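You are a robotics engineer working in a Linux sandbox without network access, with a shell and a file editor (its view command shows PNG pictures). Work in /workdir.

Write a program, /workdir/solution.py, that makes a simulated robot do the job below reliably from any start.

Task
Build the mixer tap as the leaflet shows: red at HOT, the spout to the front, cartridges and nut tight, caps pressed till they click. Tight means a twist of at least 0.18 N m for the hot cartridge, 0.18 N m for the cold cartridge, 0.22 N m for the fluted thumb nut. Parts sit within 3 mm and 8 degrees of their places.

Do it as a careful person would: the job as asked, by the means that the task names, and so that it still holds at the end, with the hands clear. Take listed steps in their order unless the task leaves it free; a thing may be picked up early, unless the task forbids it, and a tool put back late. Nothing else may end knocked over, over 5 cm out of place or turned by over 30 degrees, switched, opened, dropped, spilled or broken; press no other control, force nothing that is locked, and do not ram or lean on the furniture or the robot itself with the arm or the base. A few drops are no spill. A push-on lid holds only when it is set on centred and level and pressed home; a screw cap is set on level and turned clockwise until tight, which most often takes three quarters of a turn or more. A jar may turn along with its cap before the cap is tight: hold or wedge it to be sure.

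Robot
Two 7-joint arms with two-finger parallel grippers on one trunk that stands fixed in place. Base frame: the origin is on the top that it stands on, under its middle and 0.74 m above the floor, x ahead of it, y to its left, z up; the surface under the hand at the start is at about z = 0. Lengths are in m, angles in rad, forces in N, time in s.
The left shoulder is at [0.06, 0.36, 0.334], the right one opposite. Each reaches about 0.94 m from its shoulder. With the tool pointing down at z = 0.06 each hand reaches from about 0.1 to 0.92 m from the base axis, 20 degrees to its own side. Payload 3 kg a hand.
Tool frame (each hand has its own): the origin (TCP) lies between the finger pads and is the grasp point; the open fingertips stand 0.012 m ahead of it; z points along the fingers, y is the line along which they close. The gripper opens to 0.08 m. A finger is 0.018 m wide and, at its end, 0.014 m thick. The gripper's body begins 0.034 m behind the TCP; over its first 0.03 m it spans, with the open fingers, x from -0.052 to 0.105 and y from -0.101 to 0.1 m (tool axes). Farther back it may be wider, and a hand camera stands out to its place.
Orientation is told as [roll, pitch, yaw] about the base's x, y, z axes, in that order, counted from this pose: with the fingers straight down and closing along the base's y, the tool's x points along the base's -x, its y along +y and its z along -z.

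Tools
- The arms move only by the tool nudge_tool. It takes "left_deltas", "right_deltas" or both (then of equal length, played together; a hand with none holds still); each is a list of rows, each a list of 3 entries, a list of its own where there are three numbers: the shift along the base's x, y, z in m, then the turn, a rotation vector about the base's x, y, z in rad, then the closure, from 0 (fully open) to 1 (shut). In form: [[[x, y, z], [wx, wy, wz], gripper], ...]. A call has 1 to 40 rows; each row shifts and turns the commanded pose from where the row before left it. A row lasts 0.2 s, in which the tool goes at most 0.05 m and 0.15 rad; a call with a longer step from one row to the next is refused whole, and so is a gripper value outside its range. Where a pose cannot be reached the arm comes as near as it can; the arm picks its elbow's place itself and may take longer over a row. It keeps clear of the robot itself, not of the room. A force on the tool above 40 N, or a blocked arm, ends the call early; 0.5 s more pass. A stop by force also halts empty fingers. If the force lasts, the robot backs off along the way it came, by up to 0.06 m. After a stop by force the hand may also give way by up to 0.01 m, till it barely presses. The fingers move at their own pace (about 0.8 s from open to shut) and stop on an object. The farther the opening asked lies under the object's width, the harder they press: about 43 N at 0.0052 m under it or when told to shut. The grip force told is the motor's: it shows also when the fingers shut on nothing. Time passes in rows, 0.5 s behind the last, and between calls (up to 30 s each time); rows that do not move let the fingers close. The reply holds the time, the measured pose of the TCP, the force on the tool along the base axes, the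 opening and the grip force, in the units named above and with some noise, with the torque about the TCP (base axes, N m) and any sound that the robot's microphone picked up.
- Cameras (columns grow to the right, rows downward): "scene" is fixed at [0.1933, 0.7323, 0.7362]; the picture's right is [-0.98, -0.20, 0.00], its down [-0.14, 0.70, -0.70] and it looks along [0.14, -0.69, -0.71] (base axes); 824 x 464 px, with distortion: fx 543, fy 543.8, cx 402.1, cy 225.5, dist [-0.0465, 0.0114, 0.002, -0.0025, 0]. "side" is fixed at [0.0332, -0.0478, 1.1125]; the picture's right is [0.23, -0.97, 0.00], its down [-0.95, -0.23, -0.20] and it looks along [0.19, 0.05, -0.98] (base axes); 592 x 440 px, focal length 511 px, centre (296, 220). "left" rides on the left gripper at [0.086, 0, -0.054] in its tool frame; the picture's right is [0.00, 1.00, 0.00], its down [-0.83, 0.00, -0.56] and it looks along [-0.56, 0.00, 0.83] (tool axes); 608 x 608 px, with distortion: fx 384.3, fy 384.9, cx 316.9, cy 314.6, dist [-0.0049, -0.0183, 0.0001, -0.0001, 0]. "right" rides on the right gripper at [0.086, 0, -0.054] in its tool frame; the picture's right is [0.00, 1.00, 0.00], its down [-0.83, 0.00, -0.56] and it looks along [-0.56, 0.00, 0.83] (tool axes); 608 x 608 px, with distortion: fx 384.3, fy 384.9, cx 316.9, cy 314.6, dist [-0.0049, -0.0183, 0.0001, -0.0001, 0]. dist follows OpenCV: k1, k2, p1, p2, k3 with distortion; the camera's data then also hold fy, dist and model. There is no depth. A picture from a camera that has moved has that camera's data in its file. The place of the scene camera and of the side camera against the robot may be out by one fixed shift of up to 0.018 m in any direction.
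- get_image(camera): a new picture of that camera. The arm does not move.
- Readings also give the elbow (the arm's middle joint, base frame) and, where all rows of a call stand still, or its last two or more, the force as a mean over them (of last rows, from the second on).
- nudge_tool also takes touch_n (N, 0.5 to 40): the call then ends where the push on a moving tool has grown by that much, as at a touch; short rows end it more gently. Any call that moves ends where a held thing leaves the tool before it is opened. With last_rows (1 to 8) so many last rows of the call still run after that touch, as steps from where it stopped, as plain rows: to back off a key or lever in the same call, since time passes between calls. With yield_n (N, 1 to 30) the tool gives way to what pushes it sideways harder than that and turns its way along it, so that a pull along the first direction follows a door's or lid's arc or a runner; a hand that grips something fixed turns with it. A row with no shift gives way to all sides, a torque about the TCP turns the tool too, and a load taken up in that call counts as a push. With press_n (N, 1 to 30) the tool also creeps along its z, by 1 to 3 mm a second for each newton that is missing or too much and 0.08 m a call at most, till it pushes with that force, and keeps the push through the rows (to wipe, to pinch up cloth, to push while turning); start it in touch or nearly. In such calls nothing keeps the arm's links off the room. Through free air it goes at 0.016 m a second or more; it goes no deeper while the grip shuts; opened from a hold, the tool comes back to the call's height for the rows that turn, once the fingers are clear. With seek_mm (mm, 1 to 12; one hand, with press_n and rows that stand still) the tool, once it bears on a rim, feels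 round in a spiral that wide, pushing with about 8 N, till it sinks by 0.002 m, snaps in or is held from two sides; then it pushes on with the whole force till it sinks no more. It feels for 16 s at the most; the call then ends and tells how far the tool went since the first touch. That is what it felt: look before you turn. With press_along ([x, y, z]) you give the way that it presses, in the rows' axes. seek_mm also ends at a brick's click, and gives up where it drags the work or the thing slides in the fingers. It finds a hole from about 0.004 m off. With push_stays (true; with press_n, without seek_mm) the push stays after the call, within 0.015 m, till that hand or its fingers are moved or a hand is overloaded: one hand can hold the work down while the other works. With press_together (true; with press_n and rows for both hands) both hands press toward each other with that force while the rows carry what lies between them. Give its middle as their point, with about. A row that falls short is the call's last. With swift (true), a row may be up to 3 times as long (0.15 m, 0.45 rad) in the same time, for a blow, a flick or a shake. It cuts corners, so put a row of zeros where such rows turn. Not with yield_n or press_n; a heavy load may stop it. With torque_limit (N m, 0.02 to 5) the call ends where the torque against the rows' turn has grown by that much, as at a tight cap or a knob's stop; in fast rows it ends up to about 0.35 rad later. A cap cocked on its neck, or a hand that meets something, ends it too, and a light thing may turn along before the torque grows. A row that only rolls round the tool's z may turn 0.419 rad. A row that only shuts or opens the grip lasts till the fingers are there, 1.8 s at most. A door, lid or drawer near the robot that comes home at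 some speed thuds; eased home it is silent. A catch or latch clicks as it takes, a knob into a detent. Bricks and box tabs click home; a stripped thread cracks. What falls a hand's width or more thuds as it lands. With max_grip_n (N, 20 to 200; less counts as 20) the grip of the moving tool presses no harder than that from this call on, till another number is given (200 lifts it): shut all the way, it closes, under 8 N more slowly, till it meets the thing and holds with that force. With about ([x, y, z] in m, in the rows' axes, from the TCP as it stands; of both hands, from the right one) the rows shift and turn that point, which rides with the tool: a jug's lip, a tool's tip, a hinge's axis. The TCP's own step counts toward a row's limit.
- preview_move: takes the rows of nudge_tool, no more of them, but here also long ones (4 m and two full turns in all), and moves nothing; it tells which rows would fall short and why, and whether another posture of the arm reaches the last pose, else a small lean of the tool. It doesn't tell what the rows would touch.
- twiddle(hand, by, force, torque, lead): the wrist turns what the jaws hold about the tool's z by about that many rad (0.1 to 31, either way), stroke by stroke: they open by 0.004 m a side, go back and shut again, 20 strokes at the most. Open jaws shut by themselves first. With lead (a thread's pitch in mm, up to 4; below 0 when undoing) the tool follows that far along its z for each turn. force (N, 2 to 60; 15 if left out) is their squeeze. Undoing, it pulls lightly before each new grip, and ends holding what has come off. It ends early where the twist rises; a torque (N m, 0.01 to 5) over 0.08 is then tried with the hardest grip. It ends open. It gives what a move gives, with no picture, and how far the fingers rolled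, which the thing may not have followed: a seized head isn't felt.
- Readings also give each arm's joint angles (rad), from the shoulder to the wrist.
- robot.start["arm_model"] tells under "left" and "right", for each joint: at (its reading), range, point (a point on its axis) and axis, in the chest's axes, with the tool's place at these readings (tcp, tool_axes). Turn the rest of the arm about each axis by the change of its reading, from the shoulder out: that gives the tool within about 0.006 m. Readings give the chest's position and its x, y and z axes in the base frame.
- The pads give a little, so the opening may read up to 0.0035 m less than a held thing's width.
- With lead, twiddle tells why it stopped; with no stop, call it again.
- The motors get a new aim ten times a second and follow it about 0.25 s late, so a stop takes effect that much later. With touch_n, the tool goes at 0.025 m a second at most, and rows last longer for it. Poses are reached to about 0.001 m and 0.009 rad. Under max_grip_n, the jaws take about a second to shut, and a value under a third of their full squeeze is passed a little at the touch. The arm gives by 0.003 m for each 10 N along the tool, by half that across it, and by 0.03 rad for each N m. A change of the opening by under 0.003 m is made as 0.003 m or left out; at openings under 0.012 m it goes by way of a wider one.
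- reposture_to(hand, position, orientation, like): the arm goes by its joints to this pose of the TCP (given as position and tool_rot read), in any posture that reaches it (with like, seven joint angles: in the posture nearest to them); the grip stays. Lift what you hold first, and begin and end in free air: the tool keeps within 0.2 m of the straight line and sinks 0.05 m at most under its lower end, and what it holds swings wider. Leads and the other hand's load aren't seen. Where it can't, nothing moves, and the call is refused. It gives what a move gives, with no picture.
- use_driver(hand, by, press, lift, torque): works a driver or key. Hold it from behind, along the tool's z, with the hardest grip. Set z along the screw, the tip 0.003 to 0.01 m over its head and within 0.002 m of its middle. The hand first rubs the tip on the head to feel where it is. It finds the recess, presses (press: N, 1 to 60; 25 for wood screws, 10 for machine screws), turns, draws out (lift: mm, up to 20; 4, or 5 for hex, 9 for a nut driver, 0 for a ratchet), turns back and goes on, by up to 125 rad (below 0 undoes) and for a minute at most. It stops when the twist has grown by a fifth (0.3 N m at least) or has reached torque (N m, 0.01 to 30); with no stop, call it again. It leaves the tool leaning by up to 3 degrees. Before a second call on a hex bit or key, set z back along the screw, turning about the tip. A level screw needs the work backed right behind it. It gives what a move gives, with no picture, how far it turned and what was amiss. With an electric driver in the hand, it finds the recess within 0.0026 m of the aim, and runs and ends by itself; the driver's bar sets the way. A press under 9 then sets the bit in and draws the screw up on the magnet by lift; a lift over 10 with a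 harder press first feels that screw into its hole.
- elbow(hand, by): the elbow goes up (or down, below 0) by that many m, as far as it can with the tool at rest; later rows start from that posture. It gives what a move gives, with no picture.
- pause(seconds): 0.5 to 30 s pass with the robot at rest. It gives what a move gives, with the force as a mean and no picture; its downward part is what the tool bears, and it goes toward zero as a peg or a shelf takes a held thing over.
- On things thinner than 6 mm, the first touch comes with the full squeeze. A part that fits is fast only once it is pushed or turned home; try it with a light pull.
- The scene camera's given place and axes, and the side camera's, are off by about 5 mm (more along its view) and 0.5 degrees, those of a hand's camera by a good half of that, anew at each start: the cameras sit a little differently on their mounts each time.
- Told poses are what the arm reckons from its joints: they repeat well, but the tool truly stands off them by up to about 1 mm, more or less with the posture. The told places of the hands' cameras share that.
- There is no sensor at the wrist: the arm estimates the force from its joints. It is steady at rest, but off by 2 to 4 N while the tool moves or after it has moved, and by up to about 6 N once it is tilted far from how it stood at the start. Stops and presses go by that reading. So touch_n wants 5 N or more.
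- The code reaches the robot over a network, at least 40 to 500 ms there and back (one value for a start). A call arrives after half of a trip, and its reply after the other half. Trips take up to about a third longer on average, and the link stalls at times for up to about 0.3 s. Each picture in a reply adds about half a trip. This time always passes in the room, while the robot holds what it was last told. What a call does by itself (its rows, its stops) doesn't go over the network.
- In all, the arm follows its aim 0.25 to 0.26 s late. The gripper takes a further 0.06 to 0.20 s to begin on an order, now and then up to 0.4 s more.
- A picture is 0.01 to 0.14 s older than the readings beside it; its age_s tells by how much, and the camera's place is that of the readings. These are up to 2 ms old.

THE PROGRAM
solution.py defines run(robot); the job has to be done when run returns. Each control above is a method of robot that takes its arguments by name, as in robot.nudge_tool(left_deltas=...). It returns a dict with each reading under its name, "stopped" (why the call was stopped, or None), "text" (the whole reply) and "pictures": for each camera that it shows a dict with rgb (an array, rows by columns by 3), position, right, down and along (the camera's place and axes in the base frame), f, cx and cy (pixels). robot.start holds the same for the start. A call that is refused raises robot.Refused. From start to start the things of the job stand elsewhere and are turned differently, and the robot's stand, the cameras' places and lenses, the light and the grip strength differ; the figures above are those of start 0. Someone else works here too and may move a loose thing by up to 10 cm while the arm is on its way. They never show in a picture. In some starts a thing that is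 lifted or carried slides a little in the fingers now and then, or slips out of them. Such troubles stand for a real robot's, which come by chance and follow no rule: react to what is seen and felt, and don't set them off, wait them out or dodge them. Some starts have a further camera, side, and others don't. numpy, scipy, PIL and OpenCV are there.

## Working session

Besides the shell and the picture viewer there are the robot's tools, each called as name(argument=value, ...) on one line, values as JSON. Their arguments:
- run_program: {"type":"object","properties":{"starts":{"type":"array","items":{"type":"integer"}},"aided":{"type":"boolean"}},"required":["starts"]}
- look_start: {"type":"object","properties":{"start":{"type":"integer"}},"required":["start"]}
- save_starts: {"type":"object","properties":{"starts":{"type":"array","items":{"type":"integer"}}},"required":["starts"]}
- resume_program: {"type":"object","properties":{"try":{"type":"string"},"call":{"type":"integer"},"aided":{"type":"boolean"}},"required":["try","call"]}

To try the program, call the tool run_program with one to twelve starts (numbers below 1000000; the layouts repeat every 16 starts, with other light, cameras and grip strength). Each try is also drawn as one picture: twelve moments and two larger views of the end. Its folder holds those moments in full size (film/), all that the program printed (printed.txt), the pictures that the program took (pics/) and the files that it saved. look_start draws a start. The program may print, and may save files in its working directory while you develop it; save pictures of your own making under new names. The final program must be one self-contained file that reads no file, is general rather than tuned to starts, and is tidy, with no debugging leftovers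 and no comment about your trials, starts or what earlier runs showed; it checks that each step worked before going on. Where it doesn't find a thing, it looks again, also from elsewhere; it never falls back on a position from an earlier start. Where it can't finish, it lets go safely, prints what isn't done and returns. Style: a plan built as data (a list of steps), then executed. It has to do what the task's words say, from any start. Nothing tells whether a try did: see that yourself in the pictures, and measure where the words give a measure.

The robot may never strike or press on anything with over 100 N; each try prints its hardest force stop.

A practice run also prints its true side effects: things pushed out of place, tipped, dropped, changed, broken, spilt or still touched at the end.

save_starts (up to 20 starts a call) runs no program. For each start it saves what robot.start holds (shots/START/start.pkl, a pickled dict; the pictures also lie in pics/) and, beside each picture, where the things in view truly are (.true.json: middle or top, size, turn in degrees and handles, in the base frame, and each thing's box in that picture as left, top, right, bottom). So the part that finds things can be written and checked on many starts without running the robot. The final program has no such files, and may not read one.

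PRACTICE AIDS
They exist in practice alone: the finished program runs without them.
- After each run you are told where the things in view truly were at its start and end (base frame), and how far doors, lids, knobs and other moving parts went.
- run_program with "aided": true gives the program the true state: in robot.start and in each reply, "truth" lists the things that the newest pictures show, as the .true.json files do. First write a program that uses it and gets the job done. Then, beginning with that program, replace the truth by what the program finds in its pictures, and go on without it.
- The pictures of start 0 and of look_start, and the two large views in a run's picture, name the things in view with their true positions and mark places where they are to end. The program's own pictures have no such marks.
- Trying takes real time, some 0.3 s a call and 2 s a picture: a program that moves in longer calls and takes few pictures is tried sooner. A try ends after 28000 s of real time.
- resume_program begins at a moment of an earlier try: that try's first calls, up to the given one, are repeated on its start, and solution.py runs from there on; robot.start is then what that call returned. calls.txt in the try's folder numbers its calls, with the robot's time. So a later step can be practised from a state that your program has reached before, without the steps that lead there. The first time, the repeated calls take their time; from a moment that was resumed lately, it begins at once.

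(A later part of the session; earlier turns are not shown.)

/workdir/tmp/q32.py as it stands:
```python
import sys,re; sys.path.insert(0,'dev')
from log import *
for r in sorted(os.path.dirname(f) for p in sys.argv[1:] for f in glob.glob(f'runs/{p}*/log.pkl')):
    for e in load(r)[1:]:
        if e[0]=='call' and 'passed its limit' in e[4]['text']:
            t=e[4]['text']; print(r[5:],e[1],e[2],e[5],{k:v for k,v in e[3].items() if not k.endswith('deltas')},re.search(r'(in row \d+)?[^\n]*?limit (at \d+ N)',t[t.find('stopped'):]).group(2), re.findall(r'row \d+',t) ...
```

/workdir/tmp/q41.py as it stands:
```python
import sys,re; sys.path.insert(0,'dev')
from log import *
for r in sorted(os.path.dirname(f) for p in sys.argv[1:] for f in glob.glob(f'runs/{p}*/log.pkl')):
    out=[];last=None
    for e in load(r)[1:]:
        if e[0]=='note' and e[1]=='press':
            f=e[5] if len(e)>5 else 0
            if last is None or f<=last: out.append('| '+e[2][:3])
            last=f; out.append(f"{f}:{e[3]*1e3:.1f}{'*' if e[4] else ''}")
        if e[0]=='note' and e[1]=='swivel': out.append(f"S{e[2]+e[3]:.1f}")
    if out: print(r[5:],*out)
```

run_program(starts=[112,113,114,115,122,118])

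```text
start 112: the program ran to its end; ended at 1718 s after 603 calls; force stops 0; side effects: none; picture: runs/060_start112/film.png
truly, at the start (base frame, m): wide flange middle [0.416, 0.374, 0.005], turned -162.0 degrees; seal ring middle [0.239, 0.346, 0.027], turned -62.0 degrees; bell shroud middle [0.419, 0.202, 0.022], turned -146.0 degrees; spindle bush middle [0.091, 0.0, 0.006], turned 59.0 degrees; cross handle middle [0.122, 0.138, 0.007], turned 32.0 degrees; slip ring middle [0.289, 0.251, 0.027], turned -62.0 degrees; wide flange middle [0.325, -0.433, 0.005], turned 21.0 degrees; seal ring middle [0.17, -0.241, 0.027], turned -76.0 degrees; bell shroud middle [0.27, -0.125, 0.022], turned -177.0 degrees; spindle bush middle [0.291, -0.217, 0.006], turned -59.0 degrees; cross handle middle [0.456, 0.099, 0.007], turned -169.0 degrees; slip ring middle [0.196, -0.346, 0.027], turned -76.0 degrees; swivel spout middle [0.258, 0.068, 0.023], turned -168.0 degrees; hot cartridge middle [0.264, 0.299, 0.034], turned -62.0 degrees; index cap middle [0.46, 0.308, 0.006], turned -88.0 degrees; cold cartridge middle [0.183, -0.293, 0.034], turned -76.0 degrees
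truly, at the end (base frame, m): wide flange middle [0.369, 0.048, 0.029], turned -103.0 degrees; seal ring middle [0.37, 0.048, 0.049], turned -99.0 degrees; bell shroud middle [0.369, 0.049, 0.056], turned 172.0 degrees; cross handle middle [0.371, 0.048, 0.084], turned 0.0 degrees; slip ring middle [0.369, -0.03, 0.043], turned -43.0 degrees; wide flange middle [0.369, -0.108, 0.029], turned 82.0 degrees; seal ring middle [0.37, -0.108, 0.049], turned -121.0 degrees; bell shroud middle [0.37, -0.107, 0.056], turned -177.0 degrees; spindle bush middle [0.37, 0.048, 0.083], turned -139.0 degrees; cross handle middle [0.371, -0.108, 0.084], turned -180.0 degrees; slip ring middle [0.37, -0.03, 0.079], turned -69.0 degrees; swivel spout middle [0.32, -0.028, 0.068], turned -93.0 degrees; hot cartridge middle [0.37, 0.048, 0.069], turned 3.0 degrees; index cap middle [0.37, 0.048, 0.098], turned 150.0 degrees; cold cartridge middle [0.37, -0.108, 0.069], turned -137.0 degrees; index cap middle [0.37, -0.108, 0.098], turned -121.0 degrees
While trying to set the bell on the cold seat: the jaws did not close on the bell as they should.
The tap is built.
real 1362 cpu 88

start 113: the program ran to its end; ended at 1224 s after 540 calls; force stops 0; side effects: none; picture: runs/060_start113/film.png
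truly, at the start (base frame, m): wide flange middle [0.416, 0.026, 0.005], turned -61.0 degrees; seal ring middle [0.185, 0.449, 0.027], turned -78.0 degrees; bell shroud middle [0.293, 0.319, 0.022], turned 133.0 degrees; spindle bush middle [0.386, 0.534, 0.006], turned -176.0 degrees; cross handle middle [0.475, 0.321, 0.007], turned -102.0 degrees; slip ring middle [0.206, 0.343, 0.027], turned -78.0 degrees; wide flange middle [0.207, 0.019, 0.005], turned 70.0 degrees; seal ring middle [0.124, -0.1, 0.027], turned -109.0 degrees; bell shroud middle [0.442, -0.232, 0.022], turned -176.0 degrees; spindle bush middle [0.495, -0.135, 0.006], turned 115.0 degrees; cross handle middle [0.294, -0.14, 0.007], turned -155.0 degrees; slip ring middle [0.089, -0.203, 0.027], turned -109.0 degrees; swivel spout middle [0.148, 0.17, 0.023], turned -173.0 degrees; hot cartridge middle [0.196, 0.396, 0.034], turned -78.0 degrees; index cap middle [0.283, 0.41, 0.006], turned -97.0 degrees; cold cartridge middle [0.106, -0.152, 0.034], turned -109.0 degrees
truly, at the end (base frame, m): wide flange middle [0.32, 0.148, 0.029], turned -22.0 degrees; seal ring middle [0.32, -0.008, 0.049], turned 157.0 degrees; bell shroud middle [0.319, 0.148, 0.056], turned -171.0 degrees; cross handle middle [0.32, 0.148, 0.085], turned -91.0 degrees; slip ring middle [0.319, 0.07, 0.043], turned -81.0 degrees; wide flange middle [0.319, -0.008, 0.029], turned 10.0 degrees; seal ring middle [0.32, 0.148, 0.049], turned -85.0 degrees; bell shroud middle [0.319, -0.007, 0.056], turned -178.0 degrees; spindle bush middle [0.32, 0.148, 0.083], turned 153.0 degrees; cross handle middle [0.32, -0.009, 0.084], turned 180.0 degrees; slip ring middle [0.32, 0.069, 0.079], turned 173.0 degrees; swivel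 spout middle [0.27, 0.07, 0.068], turned -91.0 degrees; hot cartridge middle [0.32, 0.148, 0.069], turned -116.0 degrees; index cap middle [0.32, 0.148, 0.098], turned -151.0 degrees; cold cartridge middle [0.32, -0.008, 0.069], turned -119.0 degrees; index cap middle [0.32, -0.008, 0.098], turned -99.0 degrees
The tap is built.
real 1017 cpu 74

start 114: the program ran to its end; ended at 1519 s after 614 calls; force stops 0; side effects: none; picture: runs/060_start114/film.png
truly, at the start (base frame, m): wide flange middle [0.484, 0.1, 0.005], turned 91.0 degrees; seal ring middle [0.148, 0.223, 0.027], turned -76.0 degrees; bell shroud middle [0.382, 0.192, 0.022], turned -78.0 degrees; spindle bush middle [0.433, 0.367, 0.006], turned -112.0 degrees; cross handle middle [0.321, 0.318, 0.007], turned 42.0 degrees; slip ring middle [0.174, 0.118, 0.027], turned -76.0 degrees; wide flange middle [0.039, -0.156, 0.005], turned -95.0 degrees; seal ring middle [0.359, -0.318, 0.027], turned -100.0 degrees; bell shroud middle [0.514, 0.021, 0.022], turned 45.0 degrees; spindle bush middle [0.26, -0.383, 0.006], turned -67.0 degrees; cross handle middle [0.421, -0.235, 0.007], turned -103.0 degrees; slip ring middle [0.341, -0.424, 0.027], turned -100.0 degrees; swivel spout middle [0.266, -0.036, 0.023], turned 8.0 degrees; hot cartridge middle [0.161, 0.171, 0.034], turned -76.0 degrees; index cap middle [0.309, 0.175, 0.006], turned -96.0 degrees; cold cartridge middle [0.35, -0.371, 0.034], turned -100.0 degrees
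truly, at the end (base frame, m): wide flange middle [0.369, 0.048, 0.029], turned 91.0 degrees; bell shroud middle [0.369, 0.048, 0.056], turned -97.0 degrees; spindle bush middle [0.37, 0.048, 0.083], turned -152.0 degrees; cross handle middle [0.37, 0.049, 0.084], turned 0.0 degrees; slip ring middle [0.369, -0.03, 0.043], turned -43.0 degrees; wide flange middle [0.369, -0.108, 0.029], turned -115.0 degrees; seal ring middle [0.37, 0.048, 0.049], turned -81.0 degrees; bell shroud middle [0.369, -0.109, 0.056], turned 25.0 degrees; spindle bush middle [0.37, -0.108, 0.083], turned -45.0 degrees; cross handle middle [0.37, -0.108, 0.084], turned -90.0 degrees; slip ring middle [0.371, -0.03, 0.079], turned -45.0 degrees; swivel spout middle [0.32, -0.03, 0.068], turned -91.0 degrees; index cap middle [0.37, 0.048, 0.098], turned -118.0 degrees; cold cartridge middle [0.37, -0.108, 0.069], turned -76.0 degrees; index cap middle [0.37, -0.108, 0.098], turned 61.0 degrees; fluted thumb nut middle [0.37, -0.03, 0.092], turned 43.0 degrees
While trying to set the flange on the cold seat: the left arm finds no clear way.
While trying to set the flange on the cold seat: the left arm finds no clear way.
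While trying to set the seal on the hot seat: the right arm cannot reach down there.
While trying to set the seal on the hot seat: the right arm cannot reach down there.
While trying to set the seal on the hot seat: the right arm cannot reach down there.
While trying to set the seal on the hot seat: the right arm cannot reach down there.
While trying to set the seal on the hot seat: the right arm cannot reach down there.
While trying to set the seal on the hot seat: the left arm cannot reach down there.
While trying to set the seal on the hot seat: the left arm cannot reach down there.
While trying to set the seal on the cold seat: the right arm cannot reach down there.
While trying to set the seal on the cold seat: the right arm cannot reach down there.
While trying to set the seal on the cold seat: the right arm cannot reach down there.
While trying to set the seal on the cold seat: the right arm cannot reach down there.
While trying to set the seal on the cold seat: the right arm cannot reach down there.
While trying to set the seal on the cold seat: the left arm cannot reach down there.
While trying to set the seal on the cold seat: the left arm cannot reach down there.
While trying to set the bush on the hot seat: the jaws did not close on the bush as they should.
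The tap is built.
real 1241 cpu 145

start 115: the program ran to its end; ended at 1330 s after 544 calls; force stops 2, the hardest at 40 N; side effects: none; picture: runs/060_start115/film.png
truly, at the start (base frame, m): wide flange middle [0.185, 0.187, 0.005], turned 76.0 degrees; seal ring middle [0.313, 0.402, 0.027], turned -110.0 degrees; bell shroud middle [0.388, 0.514, 0.022], turned -179.0 degrees; spindle bush middle [0.476, 0.382, 0.006], turned -124.0 degrees; cross handle middle [0.071, 0.174, 0.007], turned -68.0 degrees; slip ring middle [0.276, 0.301, 0.027], turned -110.0 degrees; wide flange middle [0.496, -0.331, 0.005], turned -117.0 degrees; seal ring middle [0.144, -0.079, 0.027], turned -106.0 degrees; bell shroud middle [0.487, -0.15, 0.022], turned -134.0 degrees; spindle bush middle [0.17, 0.012, 0.006], turned 124.0 degrees; cross handle middle [0.241, -0.387, 0.007], turned 109.0 degrees; slip ring middle [0.114, -0.183, 0.027], turned -106.0 degrees; swivel spout middle [0.273, 0.155, 0.023], turned -10.0 degrees; hot cartridge middle [0.294, 0.352, 0.034], turned -110.0 degrees; index cap middle [0.537, 0.289, 0.006], turned -66.0 degrees; cold cartridge middle [0.129, -0.131, 0.034], turned -106.0 degrees
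truly, at the end (base frame, m): wide flange middle [0.37, 0.148, 0.029], turned 136.0 degrees; seal ring middle [0.37, 0.148, 0.049], turned 180.0 degrees; bell shroud middle [0.37, -0.008, 0.056], turned 120.0 degrees; spindle bush middle [0.37, -0.008, 0.083], turned -165.0 degrees; cross handle middle [0.37, 0.148, 0.084], turned -90.0 degrees; slip ring middle [0.37, 0.069, 0.043], turned -81.0 degrees; wide flange middle [0.369, -0.008, 0.029], turned -77.0 degrees; seal ring middle [0.37, -0.008, 0.049], turned -83.0 degrees; bell shroud middle [0.369, 0.148, 0.056], turned -115.0 degrees; spindle bush middle [0.37, 0.148, 0.083], turned 162.0 degrees; cross handle middle [0.371, -0.007, 0.084], turned -180.0 degrees; slip ring middle [0.371, 0.07, 0.079], turned -146.0 degrees; swivel spout middle [0.32, 0.069, 0.068], turned -90.0 degrees; hot cartridge middle [0.37, 0.148, 0.069], turned 2.0 degrees; index cap middle [0.37, 0.148, 0.098], turned -159.0 degrees; cold cartridge middle [0.37, -0.008, 0.069], turned -136.0 degrees
The tap is built.
real 1068 cpu 76

start 122: the program ran to its end; ended at 1329 s after 595 calls; force stops 1, the hardest at 40 N; side effects: none; picture: runs/060_start122/film.png
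truly, at the start (base frame, m): wide flange middle [0.229, 0.339, 0.005], turned 174.0 degrees; seal ring middle [0.317, 0.31, 0.027], turned -74.0 degrees; bell shroud middle [0.23, 0.2, 0.022], turned 17.0 degrees; spindle bush middle [0.219, -0.057, 0.006], turned 94.0 degrees; cross handle middle [0.152, 0.062, 0.007], turned -163.0 degrees; slip ring middle [0.347, 0.206, 0.027], turned -74.0 degrees; wide flange middle [0.226, -0.486, 0.005], turned -173.0 degrees; seal ring middle [0.244, -0.258, 0.027], turned -97.0 degrees; bell shroud middle [0.168, -0.169, 0.022], turned -162.0 degrees; spindle bush middle [0.455, -0.385, 0.006], turned 38.0 degrees; cross handle middle [0.45, -0.198, 0.007], turned 111.0 degrees; slip ring middle [0.232, -0.365, 0.027], turned -97.0 degrees; swivel spout middle [0.24, 0.067, 0.023], turned -1.0 degrees; hot cartridge middle [0.332, 0.258, 0.034], turned -74.0 degrees; index cap middle [0.409, 0.228, 0.006], turned -35.0 degrees; cold cartridge middle [0.238, -0.311, 0.034], turned -97.0 degrees
truly, at the end (base frame, m): wide flange middle [0.369, 0.048, 0.029], turned -123.0 degrees; seal ring middle [0.37, 0.048, 0.049], turned -83.0 degrees; bell shroud middle [0.369, 0.048, 0.056], turned -3.0 degrees; cross handle middle [0.37, 0.048, 0.084], turned 180.0 degrees; slip ring middle [0.303, 0.051, 0.003], turned -143.0 degrees; wide flange middle [0.369, -0.108, 0.029], turned -153.0 degrees; seal ring middle [0.37, -0.108, 0.049], turned -142.0 degrees; bell shroud middle [0.37, -0.107, 0.056], turned 138.0 degrees; spindle bush middle [0.37, -0.108, 0.083], turned 61.0 degrees; cross handle middle [0.37, -0.109, 0.084], turned 91.0 degrees; slip ring middle [0.37, -0.03, 0.043], turned -120.0 degrees; swivel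 spout middle [0.319, -0.031, 0.066], turned -89.0 degrees; hot cartridge middle [0.37, 0.048, 0.069], turned -96.0 degrees; index cap middle [0.37, 0.048, 0.098], turned 24.0 degrees; cold cartridge middle [0.37, -0.108, 0.069], turned -115.0 degrees; index cap middle [0.37, -0.108, 0.098], turned -112.0 degrees
While trying to set the slip ring on the middle seat: the slip ring slipped out of the left hand.
While trying to set the slip ring on the middle seat: no hand can get at the slip ring.
While trying to set the slip ring on the middle seat: no hand can get at the slip ring.
While trying to set the slip ring on the middle seat: no hand can get at the slip ring.
While trying to set the slip ring on the middle seat: no hand can get at the slip ring.
While trying to set the slip ring on the middle seat: no hand can get at the slip ring.
While trying to set the slip ring on the middle seat: no hand can get at the slip ring.
While trying to set the slip ring on the middle seat: no hand can get at the slip ring.
While trying to set the slip ring on the middle seat: no hand can get at the slip ring.
Not done: set the slip ring on the middle seat; turn the spout to the front; set the nut on the middle seat; tighten the part on the middle seat; turn the spout to the front.
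real 1104 cpu 180

start 118: the program ran to its end; ended at 1410 s after 594 calls; force stops 0; side effects: none; picture: runs/060_start118/film.png
truly, at the start (base frame, m): wide flange middle [0.089, -0.06, 0.005], turned 22.0 degrees; seal ring middle [0.262, 0.041, 0.027], turned -58.0 degrees; bell shroud middle [0.35, 0.212, 0.022], turned 37.0 degrees; spindle bush middle [0.396, 0.033, 0.006], turned 159.0 degrees; cross handle middle [0.154, 0.128, 0.007], turned -114.0 degrees; slip ring middle [0.319, -0.051, 0.027], turned -58.0 degrees; wide flange middle [0.509, -0.31, 0.005], turned 3.0 degrees; seal ring middle [0.145, -0.471, 0.027], turned -60.0 degrees; bell shroud middle [0.538, -0.496, 0.022], turned -91.0 degrees; spindle bush middle [0.295, -0.251, 0.006], turned 46.0 degrees; cross handle middle [0.494, -0.103, 0.007], turned -5.0 degrees; slip ring middle [0.199, -0.565, 0.027], turned -60.0 degrees; swivel spout middle [0.212, -0.244, 0.023], turned -23.0 degrees; hot cartridge middle [0.29, -0.005, 0.034], turned -58.0 degrees; index cap middle [0.275, 0.11, 0.006], turned 27.0 degrees; cold cartridge middle [0.172, -0.518, 0.034], turned -60.0 degrees
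truly, at the end (base frame, m): wide flange middle [0.369, -0.152, 0.029], turned 61.0 degrees; seal ring middle [0.37, -0.152, 0.049], turned -81.0 degrees; bell shroud middle [0.37, -0.151, 0.056], turned 18.0 degrees; spindle bush middle [0.37, -0.308, 0.083], turned 118.0 degrees; cross handle middle [0.37, -0.309, 0.084], turned -1.0 degrees; slip ring middle [0.369, -0.23, 0.043], turned -63.0 degrees; wide flange middle [0.369, -0.308, 0.029], turned 17.0 degrees; bell shroud middle [0.369, -0.307, 0.056], turned -50.0 degrees; spindle bush middle [0.37, -0.152, 0.083], turned 48.0 degrees; cross handle middle [0.37, -0.152, 0.084], turned 0.0 degrees; slip ring middle [0.371, -0.23, 0.079], turned 14.0 degrees; swivel spout middle [0.32, -0.229, 0.068], turned -92.0 degrees; hot cartridge middle [0.37, -0.152, 0.069], turned -36.0 degrees; index cap middle [0.37, -0.152, 0.098], turned 9.0 degrees; index cap middle [0.37, -0.308, 0.098], turned 115.0 degrees; fluted thumb nut middle [0.37, -0.23, 0.092], turned 14.0 degrees
While trying to set the flange on the hot seat: the flange is not where it was.
The tap is built.
real 1199 cpu 83
```

```bash
cd /workdir; export OMP_NUM_THREADS=1; python tmp/q32.py 060; python tmp/q41.py 060; python dev/notes.py 060_start122 440 | cut -c1-200; cat src/60_grasp.py
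```

```text
060_start115 205 nudge_tool insert cold cartridge {'touch_n': 6} at 40 N ['row 7'] []
060_start115 361 nudge_tool press handle {'press_n': 30} at 40 N ['row 5'] []
060_start122 358 nudge_tool press handle {} at 40 N ['row 1'] []
060_start112 | han 10:84.6 17:78.4 24:77.1 | han 10:86.1 17:84.0 24:77.2 | red 10:92.7 17:91.6* | blu 10:92.9 17:92.7 24:91.9* S0.5 S-2.8
060_start113 | han 10:85.7 17:84.6 24:78.0 | han 10:85.0 17:80.4 24:77.5 | red 10:93.1 17:91.9* | blu 10:93.0 17:92.0* S1.5 S-1.0
060_start114 | han 10:85.3 17:84.8 24:76.9 | han 10:86.0 17:84.7 24:77.1 | red 10:92.4 17:91.6* | blu 10:92.8 17:91.7* S1.5 S-1.0
060_start115 | han 10:86.0 17:84.5 24:77.5 | han 10:85.5 17:85.4 24:81.4 30:77.1 | red 10:92.6 17:91.9* | blu 10:91.7 17:91.7 24:91.7 30:91.6 S2.3 S-0.1
060_start118 | han 10:85.3 17:84.3 24:76.9 | han 10:85.5 17:82.8 24:76.7 | red 10:91.5 17:91.5 24:91.4 30:91.1 36:91.5 | blu 10:92.5 17:92.3 24:91.2* S1.5 S-2.3
060_start122 | han 10:85.5 17:77.1 24:77.1 | han 10:85.0 17:81.7 24:77.2 | red 10:92.9 17:92.7 24:91.7* | blu 10:92.6 17:92.5 24:91.5*
441 sift slip ring 1.32>1.31 [303, 51, 2] t0 
441 plan slip ring left [232, -363, 39] yaw 0.4 lean 0.8 
452 in slip ring 59.5/60.9
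457 plan spout right [240, 119, 34] yaw -3.9 lean 0 
469 in spout 45.1/45.0
474 TROUBLE no hand can get at the slip ring
491 sift slip ring 0.97>0.93 [303, 51, 2] t0 
491 TROUBLE no hand can get at the slip ring
508 sift slip ring 0.98>0.94 [303, 51, 2] t0 
508 TROUBLE no hand can get at the slip ring
525 sift slip ring 0.98>0.94 [303, 51, 2] t0 
525 TROUBLE no hand can get at the slip ring
542 sift slip ring 0.96>0.93 [303, 51, 2] t0 
542 TROUBLE no hand can get at the slip ring
559 sift slip ring 0.97>0.93 [303, 51, 2] t0 
559 TROUBLE no hand can get at the slip ring
576 sift slip ring 0.97>0.94 [303, 51, 2] t0 
576 TROUBLE no hand can get at the slip ring
593 sift slip ring 0.97>0.93 [303, 51, 2] t0 
593 TROUBLE no hand can get at the slip ring
# ---------------------------------------------------------------- choosing how to take and to set down

@dataclass(frozen=True)
class Hold:
    """How a part sits between the jaws."""
    kind: Kind
    foot: np.ndarray    # in the tool frame
    lean: float         # the lean of the tool at which the part is upright, or as nearly so as it can be set down
    twist: float        # the part's yaw less the tool's
    across: float       # its size between the jaws
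    surface: np.ndarray  # points on it, in the tool frame
    loose: bool = False  # only good for putting it aside
    fallen: Fallen = None  # a part that is not held upright, in the tool frame

    @property
    def tilt(self):
        """What the part keeps of its tilt when it is set down."""
        return self.fallen.moved(0, attitude(0, self.lean)).tilt if self.fallen else 0.0

    def pose(self, foot, yaw):
        """The pose of the tool that has the part upright at this place with this yaw."""
        return Pose(foot - attitude(yaw - self.twist, self.lean) @ self.foot, yaw - self.twist, self.lean)

    def foot_at(self, tcp, axes):
        return tcp + axes @ self.foot

    def openings(self):
        return [min(0.078, self.across + 2 * clear * MM) for clear in (10, 4)]

    def narrowest(self):
        width = min(self.across, (self.kind.squashed or self.kind.width) * MM)
        return min(0.6 * width, width - 4.3 * MM)

    def fits(self, width):
        """Whether the jaws are as far apart as they should be in this hold."""
        if self.loose:
            return self.narrowest() < width < self.across + 4 * MM
        kind = self.kind
        return (kind.squashed or kind.width) - 3 < width / MM < kind.width + (4.5 if kind.flats else 3)


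def upright_holds(part, loose):
    """The ways to take an upright part, each as a cost, a pose and a hold; the least leaning first."""
    kind = part.kind
    by_spokes, between_spokes = kind.limbs > 1 and loose, kind.limbs > 1 and not loose
    count = 4 if kind.limbs and not loose else kind.flats or (12 if kind.limbs == 1 else 24)
    across = SPOKES_ACROSS if by_spokes else 2 * kind.radius * MM
    for lean in LEANS:
        sine, cosine = np.sin(lean), np.cos(lean)
        tips = max(kind.tips, 1.8 - part.foot[2] / MM)
        if kind.height < 6 and tips > kind.tips and 0 < lean < (np.inf if kind.squashed and not loose else 0.6):
            continue  # slanting fingertips would ride up over so thin a ring, or push a soft one aside
        if between_spokes and lean:
            if lean < 0.5:
                continue  # the fingertips would wedge on a spoke; leaned farther, their corners fit between two
            tips = 5.5
        foot = -MM * np.array([max(0, 12 * sine - 9 * cosine), 0, tips + 12 * cosine + 9 * sine]) @ attitude(0, lean)
        for twist in (np.arange(count) + 0.5 * (kind.limbs and not by_spokes)) * 2 * np.pi / count:
            hold = Hold(kind, foot, lean, twist, across, kind.footprint(twist) @ attitude(0, lean) + foot, by_spokes)
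            yield 2.5 * lean, hold.pose(part.foot, part.yaw), hold


def contact_points(part, jaws):
    """For each jaw, as they close along this line, the points at which it meets a part; and the size between them."""
    kind = part.kind
    points = np.vstack([MM * (radius * circle(48) + z * UP) for radius, low, high in (kind.drum, *kind.brass)
                        for z in np.linspace(low, high, 8)]) @ part.axes.T + part.foot
    along = points @ jaws
    contacts = [points[abs(along - end) < 0.5 * MM] for end in (along.min(), along.max())]
    return contacts, SPOKES_ACROSS if kind.limbs > 1 else max(np.ptp(along), bool(kind.hole) * kind.height * MM)


def set_down(part, pose, across, righting):
    """The hold in which a fallen part, taken at this pose, comes nearest to upright on the table."""
    held = part.moved(-pose.at @ pose.axes, pose.axes.T)
    surface, axes = held.foot + part.kind.hull() @ held.axes.T, held.axes
    hand = hand_surface(0.06, 0.022)
    best, on_edge = None, 5 * MM * (part.kind.height > part.kind.radius)  # how far it may fall onto its edge
    for lean in [pose.lean] + righting * list(np.arange(STEEP_LEANS[0], STEEP_LEANS[-1] + 0.01, 0.05)):
        turned = attitude(0, lean)
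        lowest = (surface @ turned[2]).min()
        tilt = np.arccos(np.clip(turned[2] @ axes[:, 2], -1, 1))
        fall = MM + lowest - (hand @ turned[2]).min()  # what it falls when the hand is as low as it goes
        if best is None or (tilt < best.tilt - 0.04 and fall < (on_edge if tilt > 1.2 else 3 * MM)):
            foot = point(turned @ held.middle, lowest) @ turned
            best = Hold(part.kind, foot, lean, bearing(turned @ axes[:, 0]), across, surface, True, held)
    return best


def fallen_grasp(part, room, yaw, lean):
    """The best place for the jaws on a fallen part at one attitude: its cost, the pose and the size between them."""
    axes = attitude(yaw, lean)
    contacts, across = contact_points(part, axes[:, 1])
    hand = hand_surface(round(min(0.078, across + 0.008), 3), 0.012) @ axes.T
    places = part.middle + grid(span(0.024, 1.5 * MM), [0], span(0.024, 1.5 * MM)) @ axes.T
    sides = (np.moveaxis((side - places[:, None]) @ axes, -1, 0) for side in contacts)
    covered = np.min([np.mean((abs(x) < 8 * MM) & (abs(z - MM) < 10 * MM), 1) for x, _, z in sides], 0)
    if not covered.any():
        return None
    costs = 2 * (1 - covered / covered.max()) + 20 * norm(places - part.middle - 3 * MM * part.axes[:, 2], axis=1)
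    possible = (covered > 0.25 * covered.max()) & (places[:, 2] + hand[:, 2].min() > 1.2 * MM)
    order = np.flatnonzero(possible)[np.argsort(costs[possible])]
    for some in np.split(order, range(12, len(order), 12)) if len(order) else ():
        gaps = room.gap(hand + places[some, None])
        if gaps.max() > MM:
            costs = costs[some] + np.where(gaps > MM, np.clip(1 - gaps / (4 * MM), 0, 1), np.inf)
            return costs.min(), Pose(places[some[costs.argmin()]], yaw, lean), across
    return None


def fallen_holds(part, room, righting):
    """The ways to take a fallen part, the best first: so that leaning the hand rights it, or else anyhow."""
    steps = np.arange(0, 24, (3 if np.sin(part.tilt) < 0.2 else 12) if righting else 1)
    attitudes = grid(bearing(part.axes[:, 2]) + steps * np.pi / 12, STEEP_LEANS if righting else LEANS)
    gripped = part.nozzle() if righting and part.kind.nozzle and part.tilt > 0.8 else part
    most_tilt = 1.73 if part.tilt > 2 else part.kind.steady  # from upside down it takes two turns
    found = []
    for cost, pose, across in filter(None, (fallen_grasp(gripped, room, *some) for some in attitudes)):
        hold = set_down(part, pose, across, righting)
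        if not righting or hold.tilt < most_tilt:
            cost += 8 * max(0, hold.tilt - 0.05) if righting else 20 + 50 * across
            found.append((cost + 0.5 * abs(pose.lean) + 0.3 * abs(hold.lean), pose, hold))
    return sorted(found, key=lambda entry: entry[0])


def passed_round(part):
    """What the open jaws need not be checked against, since they pass round it."""
    return [] if part.kind.limbs or isinstance(part, Fallen) else [part]


@dataclass(frozen=True)
class Approach:
    """A way down to a pose: the arm, the pose, the place in free air from which it comes, and the jaws' opening."""
    arm: Arm
    pose: Pose
    gate: Pose
    opening: float
    joints: np.ndarray
    cost: float


def approach(arm, pose, openings, without=(), above=0.0):
    """The way straight down to a pose from at least that far above it, or None where there is none."""
    if hand_at(pose, openings[0])[:, 2].min() < 0.8 * MM:
        return None
    for penalty, opening in enumerate(openings):
        gap = arm.room.gap(hand_at(pose, opening), without)
        if gap > 3 * MM:
            break
    joints, strain = arm.posture(pose) if gap > 0.8 * MM else (None, 0)
    if joints is None:
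        return None
    resting = arm.other.resting_joints()
    robot_gap = arm.gaps(joints, resting)[1]
    if robot_gap < -0.01 or arm.gap_of_wrist(joints) < 0:
        return None
    for out, behind in ((0, arm), (0.04, arm), (0.04, arm.other), (0.08, arm), (0.08, arm.other)):
        outward = point(out * heading(behind.bearing_to(pose.at)), 0)
        gate = pose.level(max(TRAVEL_HEIGHT, pose.at[2] + above)).moved(outward)
        high, high_strain = arm.posture(gate)
        if high is not None and abs(high - joints).max() < 1 and min(arm.gaps(high, resting)) > 0.018:
            tight = np.clip(1 - gap / 0.006, 0, 1) + 3 * np.clip(1 - robot_gap / 0.03, 0, 2)
            cost = (strain + high_strain) / 2 + tight + 0.3 * penalty + 10 * out
            return Approach(arm, pose, gate, opening, joints, cost)
    return None


@dataclass(frozen=True)
class Goal:
    """Where a part is to go. Heights are those of its foot."""
    spot: Callable      # its place on the table or the board, as a given arm finds it
    entry: float        # the top of what it has to pass over
    caught: float       # the highest at which it may be let go
    home: float
    yaws: np.ndarray
    push: float = 0     # the force that it needs to stay

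    def foot(self, arm, z):
        return point(self.spot(arm), z)


def cheapest(approaches, extra):
    """The approach with the least cost, with an extra cost added to each; or None."""
    return min(filter(None, approaches), key=lambda way: way.cost + extra(way), default=None)


def delivery(arm, hold, goal, refused):
    """The best way to bring a held part to its goal, as low as the hand can go; or None."""
    for z in np.linspace(goal.home, goal.caught - 0.7 * MM, 4):
        poses = [hold.pose(goal.foot(arm, z), yaw) for yaw in goal.yaws]
        best = cheapest((approach(arm, pose, hold.openings()[1:], above=goal.entry + 0.025 - z)
                         for pose in poses if not like_any(arm, pose, refused)),
                        lambda way: 0.1 * abs(way.joints[6] - arm.read('joint angles')[6]))
        if best:
            return replace(best, cost=best.cost + 0.3 * (z - goal.home) / (goal.caught - goal.home))
    return None


def like_any(arm, pose, refused):
    return any(old.arm is arm and norm(old.pose.at - pose.at) < 0.02 and abs(old.pose.lean - pose.lean) < 0.1
               and abs(wrap(old.pose.yaw - pose.yaw)) < 0.4 for old in refused)


def righting_test(arms, hold):
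    """A function that tells whether a held part, laid down at a place with a yaw, stands there or can be righted."""
    if hold.tilt < hold.kind.steady:
        return lambda foot, yaw: True
    room = arms[0].room
    origin = point(room.board.xy - [0.15, 0], 0)
    laid = hold.pose(origin, 0)
    part = hold.fallen.moved(laid.at, laid.axes)
    holds = fallen_holds(part, replace(room, board=None, parts=[part], racks=[], fitted={}), True)[:3]

    def test(foot, yaw):
        there = ((Pose(foot + turn(UP, yaw) @ (pose.at - origin), pose.yaw + yaw, pose.lean), again)
                 for _, pose, again in holds)
        ways = (approach(arm, pose, again.openings()) for pose, again in there for arm in arms)
        return any(way and way.cost < 1.5 for way in ways)
    return test


def choose_grasp(arms, part, goal, refused):
    """The best approach and hold by which a part can be taken and, if there is a goal, brought to it."""
    @lru_cache(None)
    def delivery_cost(arm, lean, twist):
        found = delivery(arm, replace(hold, lean=lean, twist=twist), goal, refused)
        return found.cost if found else np.inf

    best, least = (None, None), np.inf
    period = part.kind.limbs and 2 * np.pi / part.kind.limbs
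    if isinstance(part, Fallen):
        holds = (entry for righting in (True, False) for entry in fallen_holds(part, arms[0].room, righting))
    else:
        holds = upright_holds(part, loose=goal is None)
    for own_cost, pose, hold in takewhile(lambda entry: entry[0] < least, holds):
        for switching, arm in enumerate(arms):
            cost = own_cost + 0.4 * switching
            if cost < least and not like_any(arm, pose, refused):
                found = approach(arm, pose, hold.openings(), passed_round(part))
                if found and cost + found.cost < least:
                    twist = round(wrap(hold.twist, period), 3) if period else 0
                    cost += found.cost + (delivery_cost(arm, hold.lean, twist) if goal else 0)
                    if cost < least:
                        best, least = (found, hold), cost
    return best
```

View /workdir/runs/060_start122/film.png

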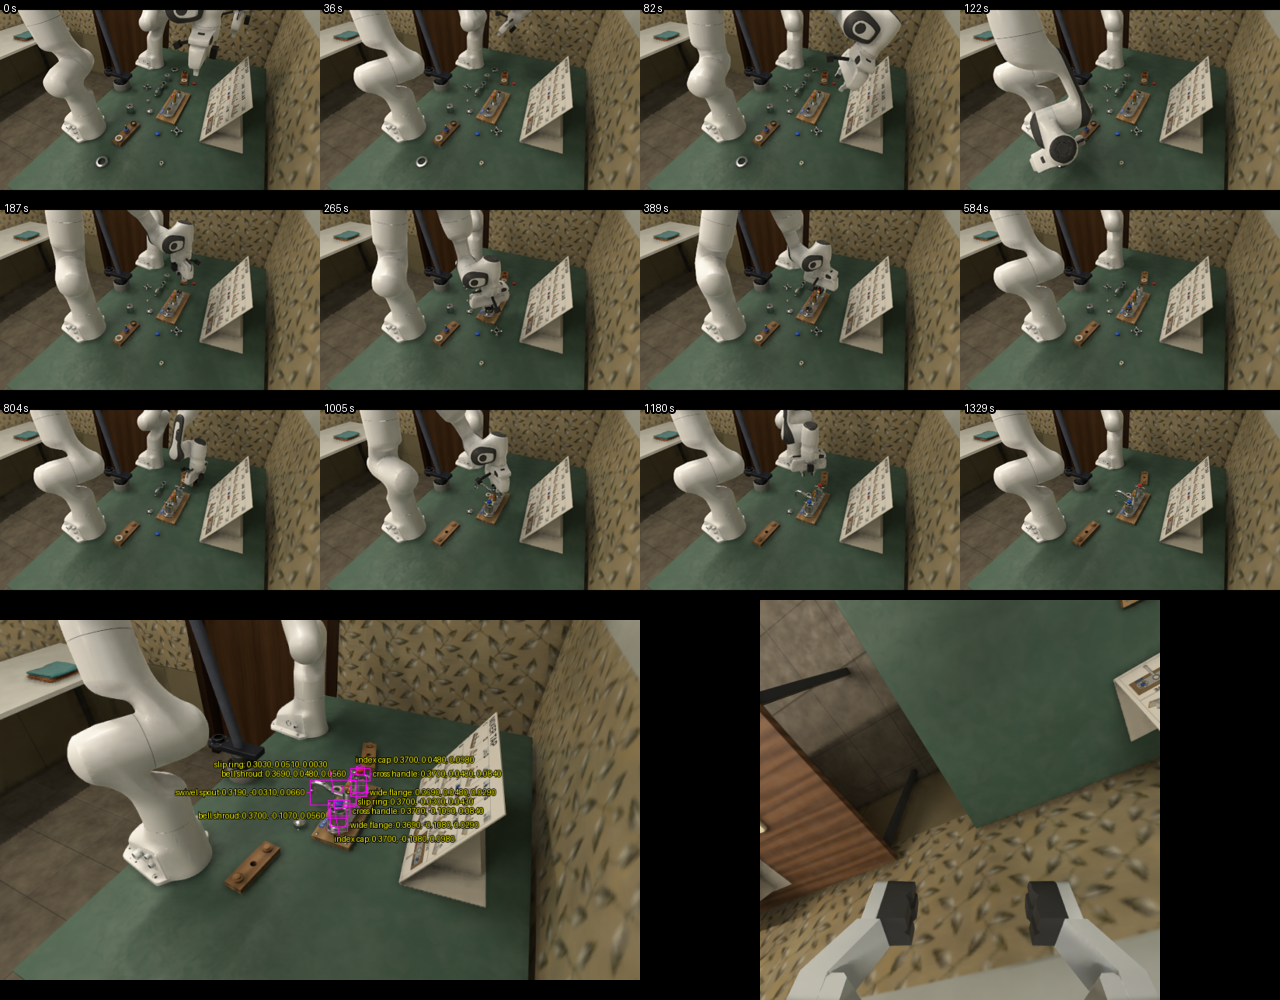

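```bash
cd /workdir && cat src/40_room.py; cat dev/planfall.py dev/fake.py
```

```text
# ---------------------------------------------------------------- keeping clear

def finger_boxes(opening):
    """Boxes (x, x, y, y, z, z in the tool frame) that enclose the two fingers."""
    sections = ((9, 14, -10, 12), (11, 24, -20, -10), (12, 34, -34, -20))
    return [(-half * MM, half * MM, *sorted((side * opening / 2, side * (opening / 2 + thick * MM))),
             back * MM, front * MM) for side in (1, -1) for half, thick, back, front in sections]


HAND_BOXES = MM * np.array([
    (-21, 21, -101, 101, -50, -34), (-30, 30, -101, 101, -100, -48), (-52, -20, -30, 30, -110, -44),
    (70, 106, -25, 25, -95, -38), (20, 80, -12, 12, -110, -60), (-46, 46, -46, 46, -165, -100)])


def box_surface(box, spacing):
    lines = [np.linspace(low, high, int(np.ceil((high - low) / spacing)) + 1) for low, high in np.reshape(box, (3, 2))]
    points = grid(*lines)
    return points[np.any((points == points[0]) | (points == points[-1]), 1)]


@lru_cache(None)
def hand_surface(opening, spacing):
    """Points on the outside of the hand, in the tool frame."""
    boxes = [(box, 0.7 * spacing) for box in finger_boxes(opening)] + [(HAND_BOXES[0], spacing)]
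    boxes += [(box, 1.6 * spacing) for box in HAND_BOXES[1:]]
    return np.vstack([box_surface(*box) for box in boxes])


def hand_at(pose, opening):
    return hand_surface(round(opening, 3), 6 * MM) @ pose.axes.T + pose.at


def post(xy, radius, top, end=None):
    """An upright solid on the table, round or drawn out to a second point, as one row of numbers."""
    return [*xy[:2], *(xy if end is None else end)[:2], radius, top]


def offsets_from_posts(points, posts):
    """How far points (..., n, 3) lie beside and above each of some solids (m, 6)."""
    posts = np.reshape(posts, (-1, 6))
    way = posts[:, 2:4] - posts[:, :2]
    dx, dy = points[..., :1] - posts[:, 0], points[..., 1:2] - posts[:, 1]
    share = np.clip((dx * way[:, 0] + dy * way[:, 1]) / (np.sum(way ** 2, 1) + 1e-12), 0, 1)
    return np.hypot(dx - share * way[:, 0], dy - share * way[:, 1]) - posts[:, 4], points[..., 2:] - posts[:, 5]


def gap_to_posts(points, posts):
    """The least distance between points and solids; below 0 where they overlap."""
    aside, above = offsets_from_posts(points, posts)
    gaps = np.where((aside > 0) & (above > 0), np.hypot(aside, above), np.maximum(aside, above))
    return gaps.min((-1, -2), initial=1)


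def trunk_posts(shoulders):
    """The parts of the robot that stand fixed on the table: the pole, its mount and the arms' feet."""
    posts = [post((-0.01, 0), 0.035, 2.0), post((-0.04, 0), 0.05, 0.1, (0.002, 0))]
    for x, y, _ in shoulders:
        posts += [post((x, y), 0.075, 0.3), post((x, y), 0.09, 0.125), post((x, y), 0.1, 0.07, (x - 0.1, y))]
    return posts


@dataclass
class Room:
    """What is known of the table and of everything on it."""
    sides: tuple
    leaflet: np.ndarray
    shoulders: list = field(default_factory=list)
    board: Board = None
    parts: list = field(default_factory=list)
    racks: list = field(default_factory=list)
    fitted: dict = field(default_factory=dict)
    mirages: list = field(default_factory=list)
    doubtful: list = field(default_factory=list)
    lost_near: np.ndarray = None
    fell_near: np.ndarray = None

    def settle_round(self, board):
        self.board = board
        self.sides = (min(board.xy[1] - 0.7, -0.5), max(board.xy[1] + 0.7, 0.5))
        self.leaflet = board.xy + [[0.13, -0.6], [0.13, 0.6]]

    def posts(self, without=()):
        things = self.parts + self.racks + list(self.fitted.values()) + [self.board] * bool(self.board)
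        return [solid for thing in things if thing not in without for solid in thing.posts()]

    def discounted(self, views, kind, share):
        """Views in which to look for a part of this kind: known things count by that share, its like not at all."""
        things = self.parts + list(self.fitted.values())
        ends = self.board.place(np.multiply(LABEL_AT, [[[1, 1, 1]], [[1, -1, 1]]]) + [[0, -0.018, 0], [0, 0.018, 0]])
        labels = [post(start, LABEL_HALF[0] + MM, LABEL_AT[2], end) for start, end in ends]
        chrome = [solid for solid in self.board.posts() if solid[5] > LABEL_AT[2]]
        known = labels + chrome + [solid for thing in things + self.mirages for solid in thing.posts()]
        like = [solid for thing in things if thing.kind is kind for solid in thing.posts()]
        return [view.veiled(known, share).veiled(like, 0) for view in views]

    def gap_to_furniture(self, points):
        """The least distance of points from the walls and from the leaflet on its stand."""
        x, y, z = np.moveaxis(points, -1, 0)
        walls = np.minimum(np.minimum(y - self.sides[0], self.sides[1] - y), 0.83 - x)
        length = norm(self.leaflet[1] - self.leaflet[0])
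        way = (self.leaflet[1] - self.leaflet[0]) / length
        dx, dy = np.moveaxis(points[..., :2] - self.leaflet[0], -1, 0)
        along, before = dx * way[0] + dy * way[1], dy * way[0] - dx * way[1]
        face = (before - 0.004) * np.sin(LEAFLET_SLOPE) + z * np.cos(LEAFLET_SLOPE)
        beside = np.maximum(-along, along - length) - 0.01
        return np.minimum(walls, np.maximum(np.maximum(face, beside), z - LEAFLET_TOP)).min(-1)

    def gap(self, points, without=()):
        posts = np.reshape(self.posts(without), (-1, 6))
        low, high = (f(points.reshape(-1, 3), 0) for f in (np.min, np.max))
        beside = np.maximum(np.minimum(posts[:, :2], posts[:, 2:4]) - high[:2],
                            low[:2] - np.maximum(posts[:, :2], posts[:, 2:4]))
        near = (beside.max(1) - posts[:, 4] < 0.04) & (posts[:, 5] > low[2] - 0.04)
        return np.minimum(np.minimum(gap_to_posts(points, posts[near]), self.gap_to_furniture(points)), 0.04)

    def heights_over(self, points, margin):
        """For sets of points (k, n, 3), how far each set is above the table and the things within a margin of it."""
        posts = np.array(self.posts())
        near = offsets_from_posts(points.mean(1), posts)[0] < 0.18
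        offsets = (offsets_from_posts(some, posts[which]) for some, which in zip(points, near))
        return np.minimum([above[aside < margin].min(initial=1) for aside, above in offsets], points[..., 2].min(1))

    def gaps_on_table(self, area):
        """For each place in an area, how far it is from the furniture and from the robot."""
        rows, trunk = area.points(0.0)[..., None, :], trunk_posts(self.shoulders)
        return self.gap_to_furniture(rows), np.array([gap_to_posts(row, trunk) for row in rows])

    def open_table(self, area):
        """Where in an area the bare table lies, off the board, the leaflet and the robot."""
        on_board = abs((area.xy - self.board.xy) @ turn(UP, self.board.yaw)[:2, :2]) < BOARD_HALF
        to_furniture, to_robot = self.gaps_on_table(area)
        return ~on_board.all(-1) & (to_furniture > 0) & (to_robot > -0.01) & (area.xy[..., 0] > -0.03)

    def take_stock(self, views, area, wanted):
        """Adds the wanted parts that the views show in an area, and finds the racks there anew."""
        coarse = Area(area.xy.mean((0, 1)), np.ptp(area.xy, (0, 1)) / 2, 3 * MM)
        racks = find_racks(views, coarse, self.open_table(coarse))
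        racks += [old for old in self.racks if all(norm(old.xy - new.xy) > 0.12 for new in racks)]
        self.racks = racks
        allowed, found = self.open_table(area), []
        for kind in (kind for kind in wanted if len(self.of_kind(kind)) < wanted[kind]):
            found += candidates(views, area, kind, 0.0, allowed)
            if kind.racked:
                found += [part for part in candidates(views, area, kind, kind.racked * MM, allowed)
                          if any(rack.holds(part.foot) for rack in racks)]
        for part in sorted(found, key=self.likelihood, reverse=True):
            taken = any(norm((part.foot - other.foot)[:2]) < (part.kind.radius + other.kind.radius - 5) * MM
                        for other in self.parts + [seen for seen in self.mirages if seen.kind is part.kind])
            if self.likelihood(part) > 0.72 and not taken and len(self.of_kind(part.kind)) < wanted[part.kind]:
                part.yaw += sum(rack.yaw for rack in racks if rack.holds(part.foot))
                self.parts.append(part)

    def likelihood(self, part):
        """A find's score, weighed by where it lies and by how much of the part was checked."""
        if part.foot[2] > 0:
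            return part.score + 0.15
        on_rack = gap_to_posts(part.foot[None], [solid for rack in self.racks for solid in rack.posts()]) < 0
        if on_rack or gap_to_posts(part.foot[None], trunk_posts(self.shoulders)) < 0.01:
            return 0.0
        return part.score + 0.12 * bool(part.kind.limbs) - 0.1 * bool(part.kind.racked)

    def of_kind(self, kind):
        return [part for part in self.parts if part.kind is kind]


import sys,time; sys.path.insert(0,'/workdir/dev')
from cases import *
from multiprocessing import Pool
G=code(); G['note']=G['tag']=lambda *a:None; globals().update(G)
C=pickle.load(open('/workdir/tmp/cases.pkl','rb')); R=pickle.load(open('/workdir/tmp/evalfall.pkl','rb'))
class F:
    class Refused(Exception): pass
def job_of(f):
    r=F(); r.start=load(f['run'])[0][1]; job=Job(r); room=room_of(G,f); job.room=room
    for a in job.arms: a.room=room; a.board=room.board
    return job
def one(i):
    f=C[i]; best=R[i][1]
    if best is None: return None
    job=job_of(f); part=Fallen(KINDS[f['kind']],*map(np.float64,best[:2])).settled()
    if isinstance(part,Part): return None
    job.room.parts.append(part); t0=time.time()
    holds=[]; t1=time.time()
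    way,hold=choose_grasp(job.arms,part,None,[])
    local=(part.middle-point(job.room.board.xy,0))@turn(UP,job.room.board.yaw)
    s=f"{i:3d} {f['kind']:14} t{np.degrees(part.tilt):4.0f} board{(local*1e3).round()} holds {len(holds)} {t1-t0:.0f}s "
    if not way: return s+'**NONE'
    _,tilt=set_down(part,way.pose,hold.across,bool(hold.lean!=way.pose.lean))
    s+=f"{way.arm.side} lean {way.pose.lean:.2f}>{hold.lean:.2f} tilt left {np.degrees(tilt):.0f} across {hold.across*1e3:.0f} open {way.opening*1e3:.0f} cost {way.cost:.1f} {time.time()-t1:.0f}s"
    job.room.parts.remove(part); arm=way.arm; arm.hold=hold; arm.pose=way.pose; got=[]
    job.deliver=lambda arm,goal: got.append((goal,delivery(arm,hold,goal,[]))); arm.leave=lambda:None; job.search_round=lambda *a,**k:None
    t1=time.time()
    try: job.put_aside(arm); g,d=got[0]; s+=f" | aside {g.spot(arm).round(2)} up {hold.foot_at(d.pose.at,d.pose.axes)[2]*1e3:.1f} cost {d.cost:.1f} {time.time()-t1:.0f}s"
    except Trouble as e: s+=f' **{e} {time.time()-t1:.0f}s'
    return s
if __name__=='__main__':
    I=[int(x) for x in sys.argv[1].split(',')] if len(sys.argv)>1 else list(R)
    with Pool(2) as P:
        for s in P.imap(one,I):
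            if s: print(s,flush=True)
import sys,pickle,numpy as np,runpy
from scipy.spatial.transform import Rotation as Rot
class Fake:
    class Refused(Exception): pass
    def __init__(s,n): s.start=pickle.load(open(f'/workdir/shots/{n}/start.pkl','rb')); s.s=dict(s.start); s.s.pop('pictures')
    def reposture_to(s,hand,position,orientation,like):
        s.s=dict(s.s); s.s[hand+'_position']=position; s.s[hand+'_tool_rot']=orientation; s.s[hand+'_joint angles']=like
        if VERB: print('   rp',hand,np.round(position,3),np.round(orientation,2),np.round(like,2))
        return s.s
    def get_image(s,camera): return {'pictures':{camera:s.start['pictures'][camera]}}
VERB=len(sys.argv)>2
if __name__=='__main__':
    import os; os.chdir('/workdir/tmp')
    G={}; exec(open('/workdir/solution.py').read(),G)
    for n in map(int,sys.argv[1].split(',')):
        f=Fake(n); my=(f.start['left_position'][1]+f.start['right_position'][1])/2
        G['spot_board']=lambda v,t:G['Board'](np.array([.37,my]),0.0)
        G['fit_mount_and_board']=lambda vs,b:(np.zeros(6),b)
        G['run'](f)
```

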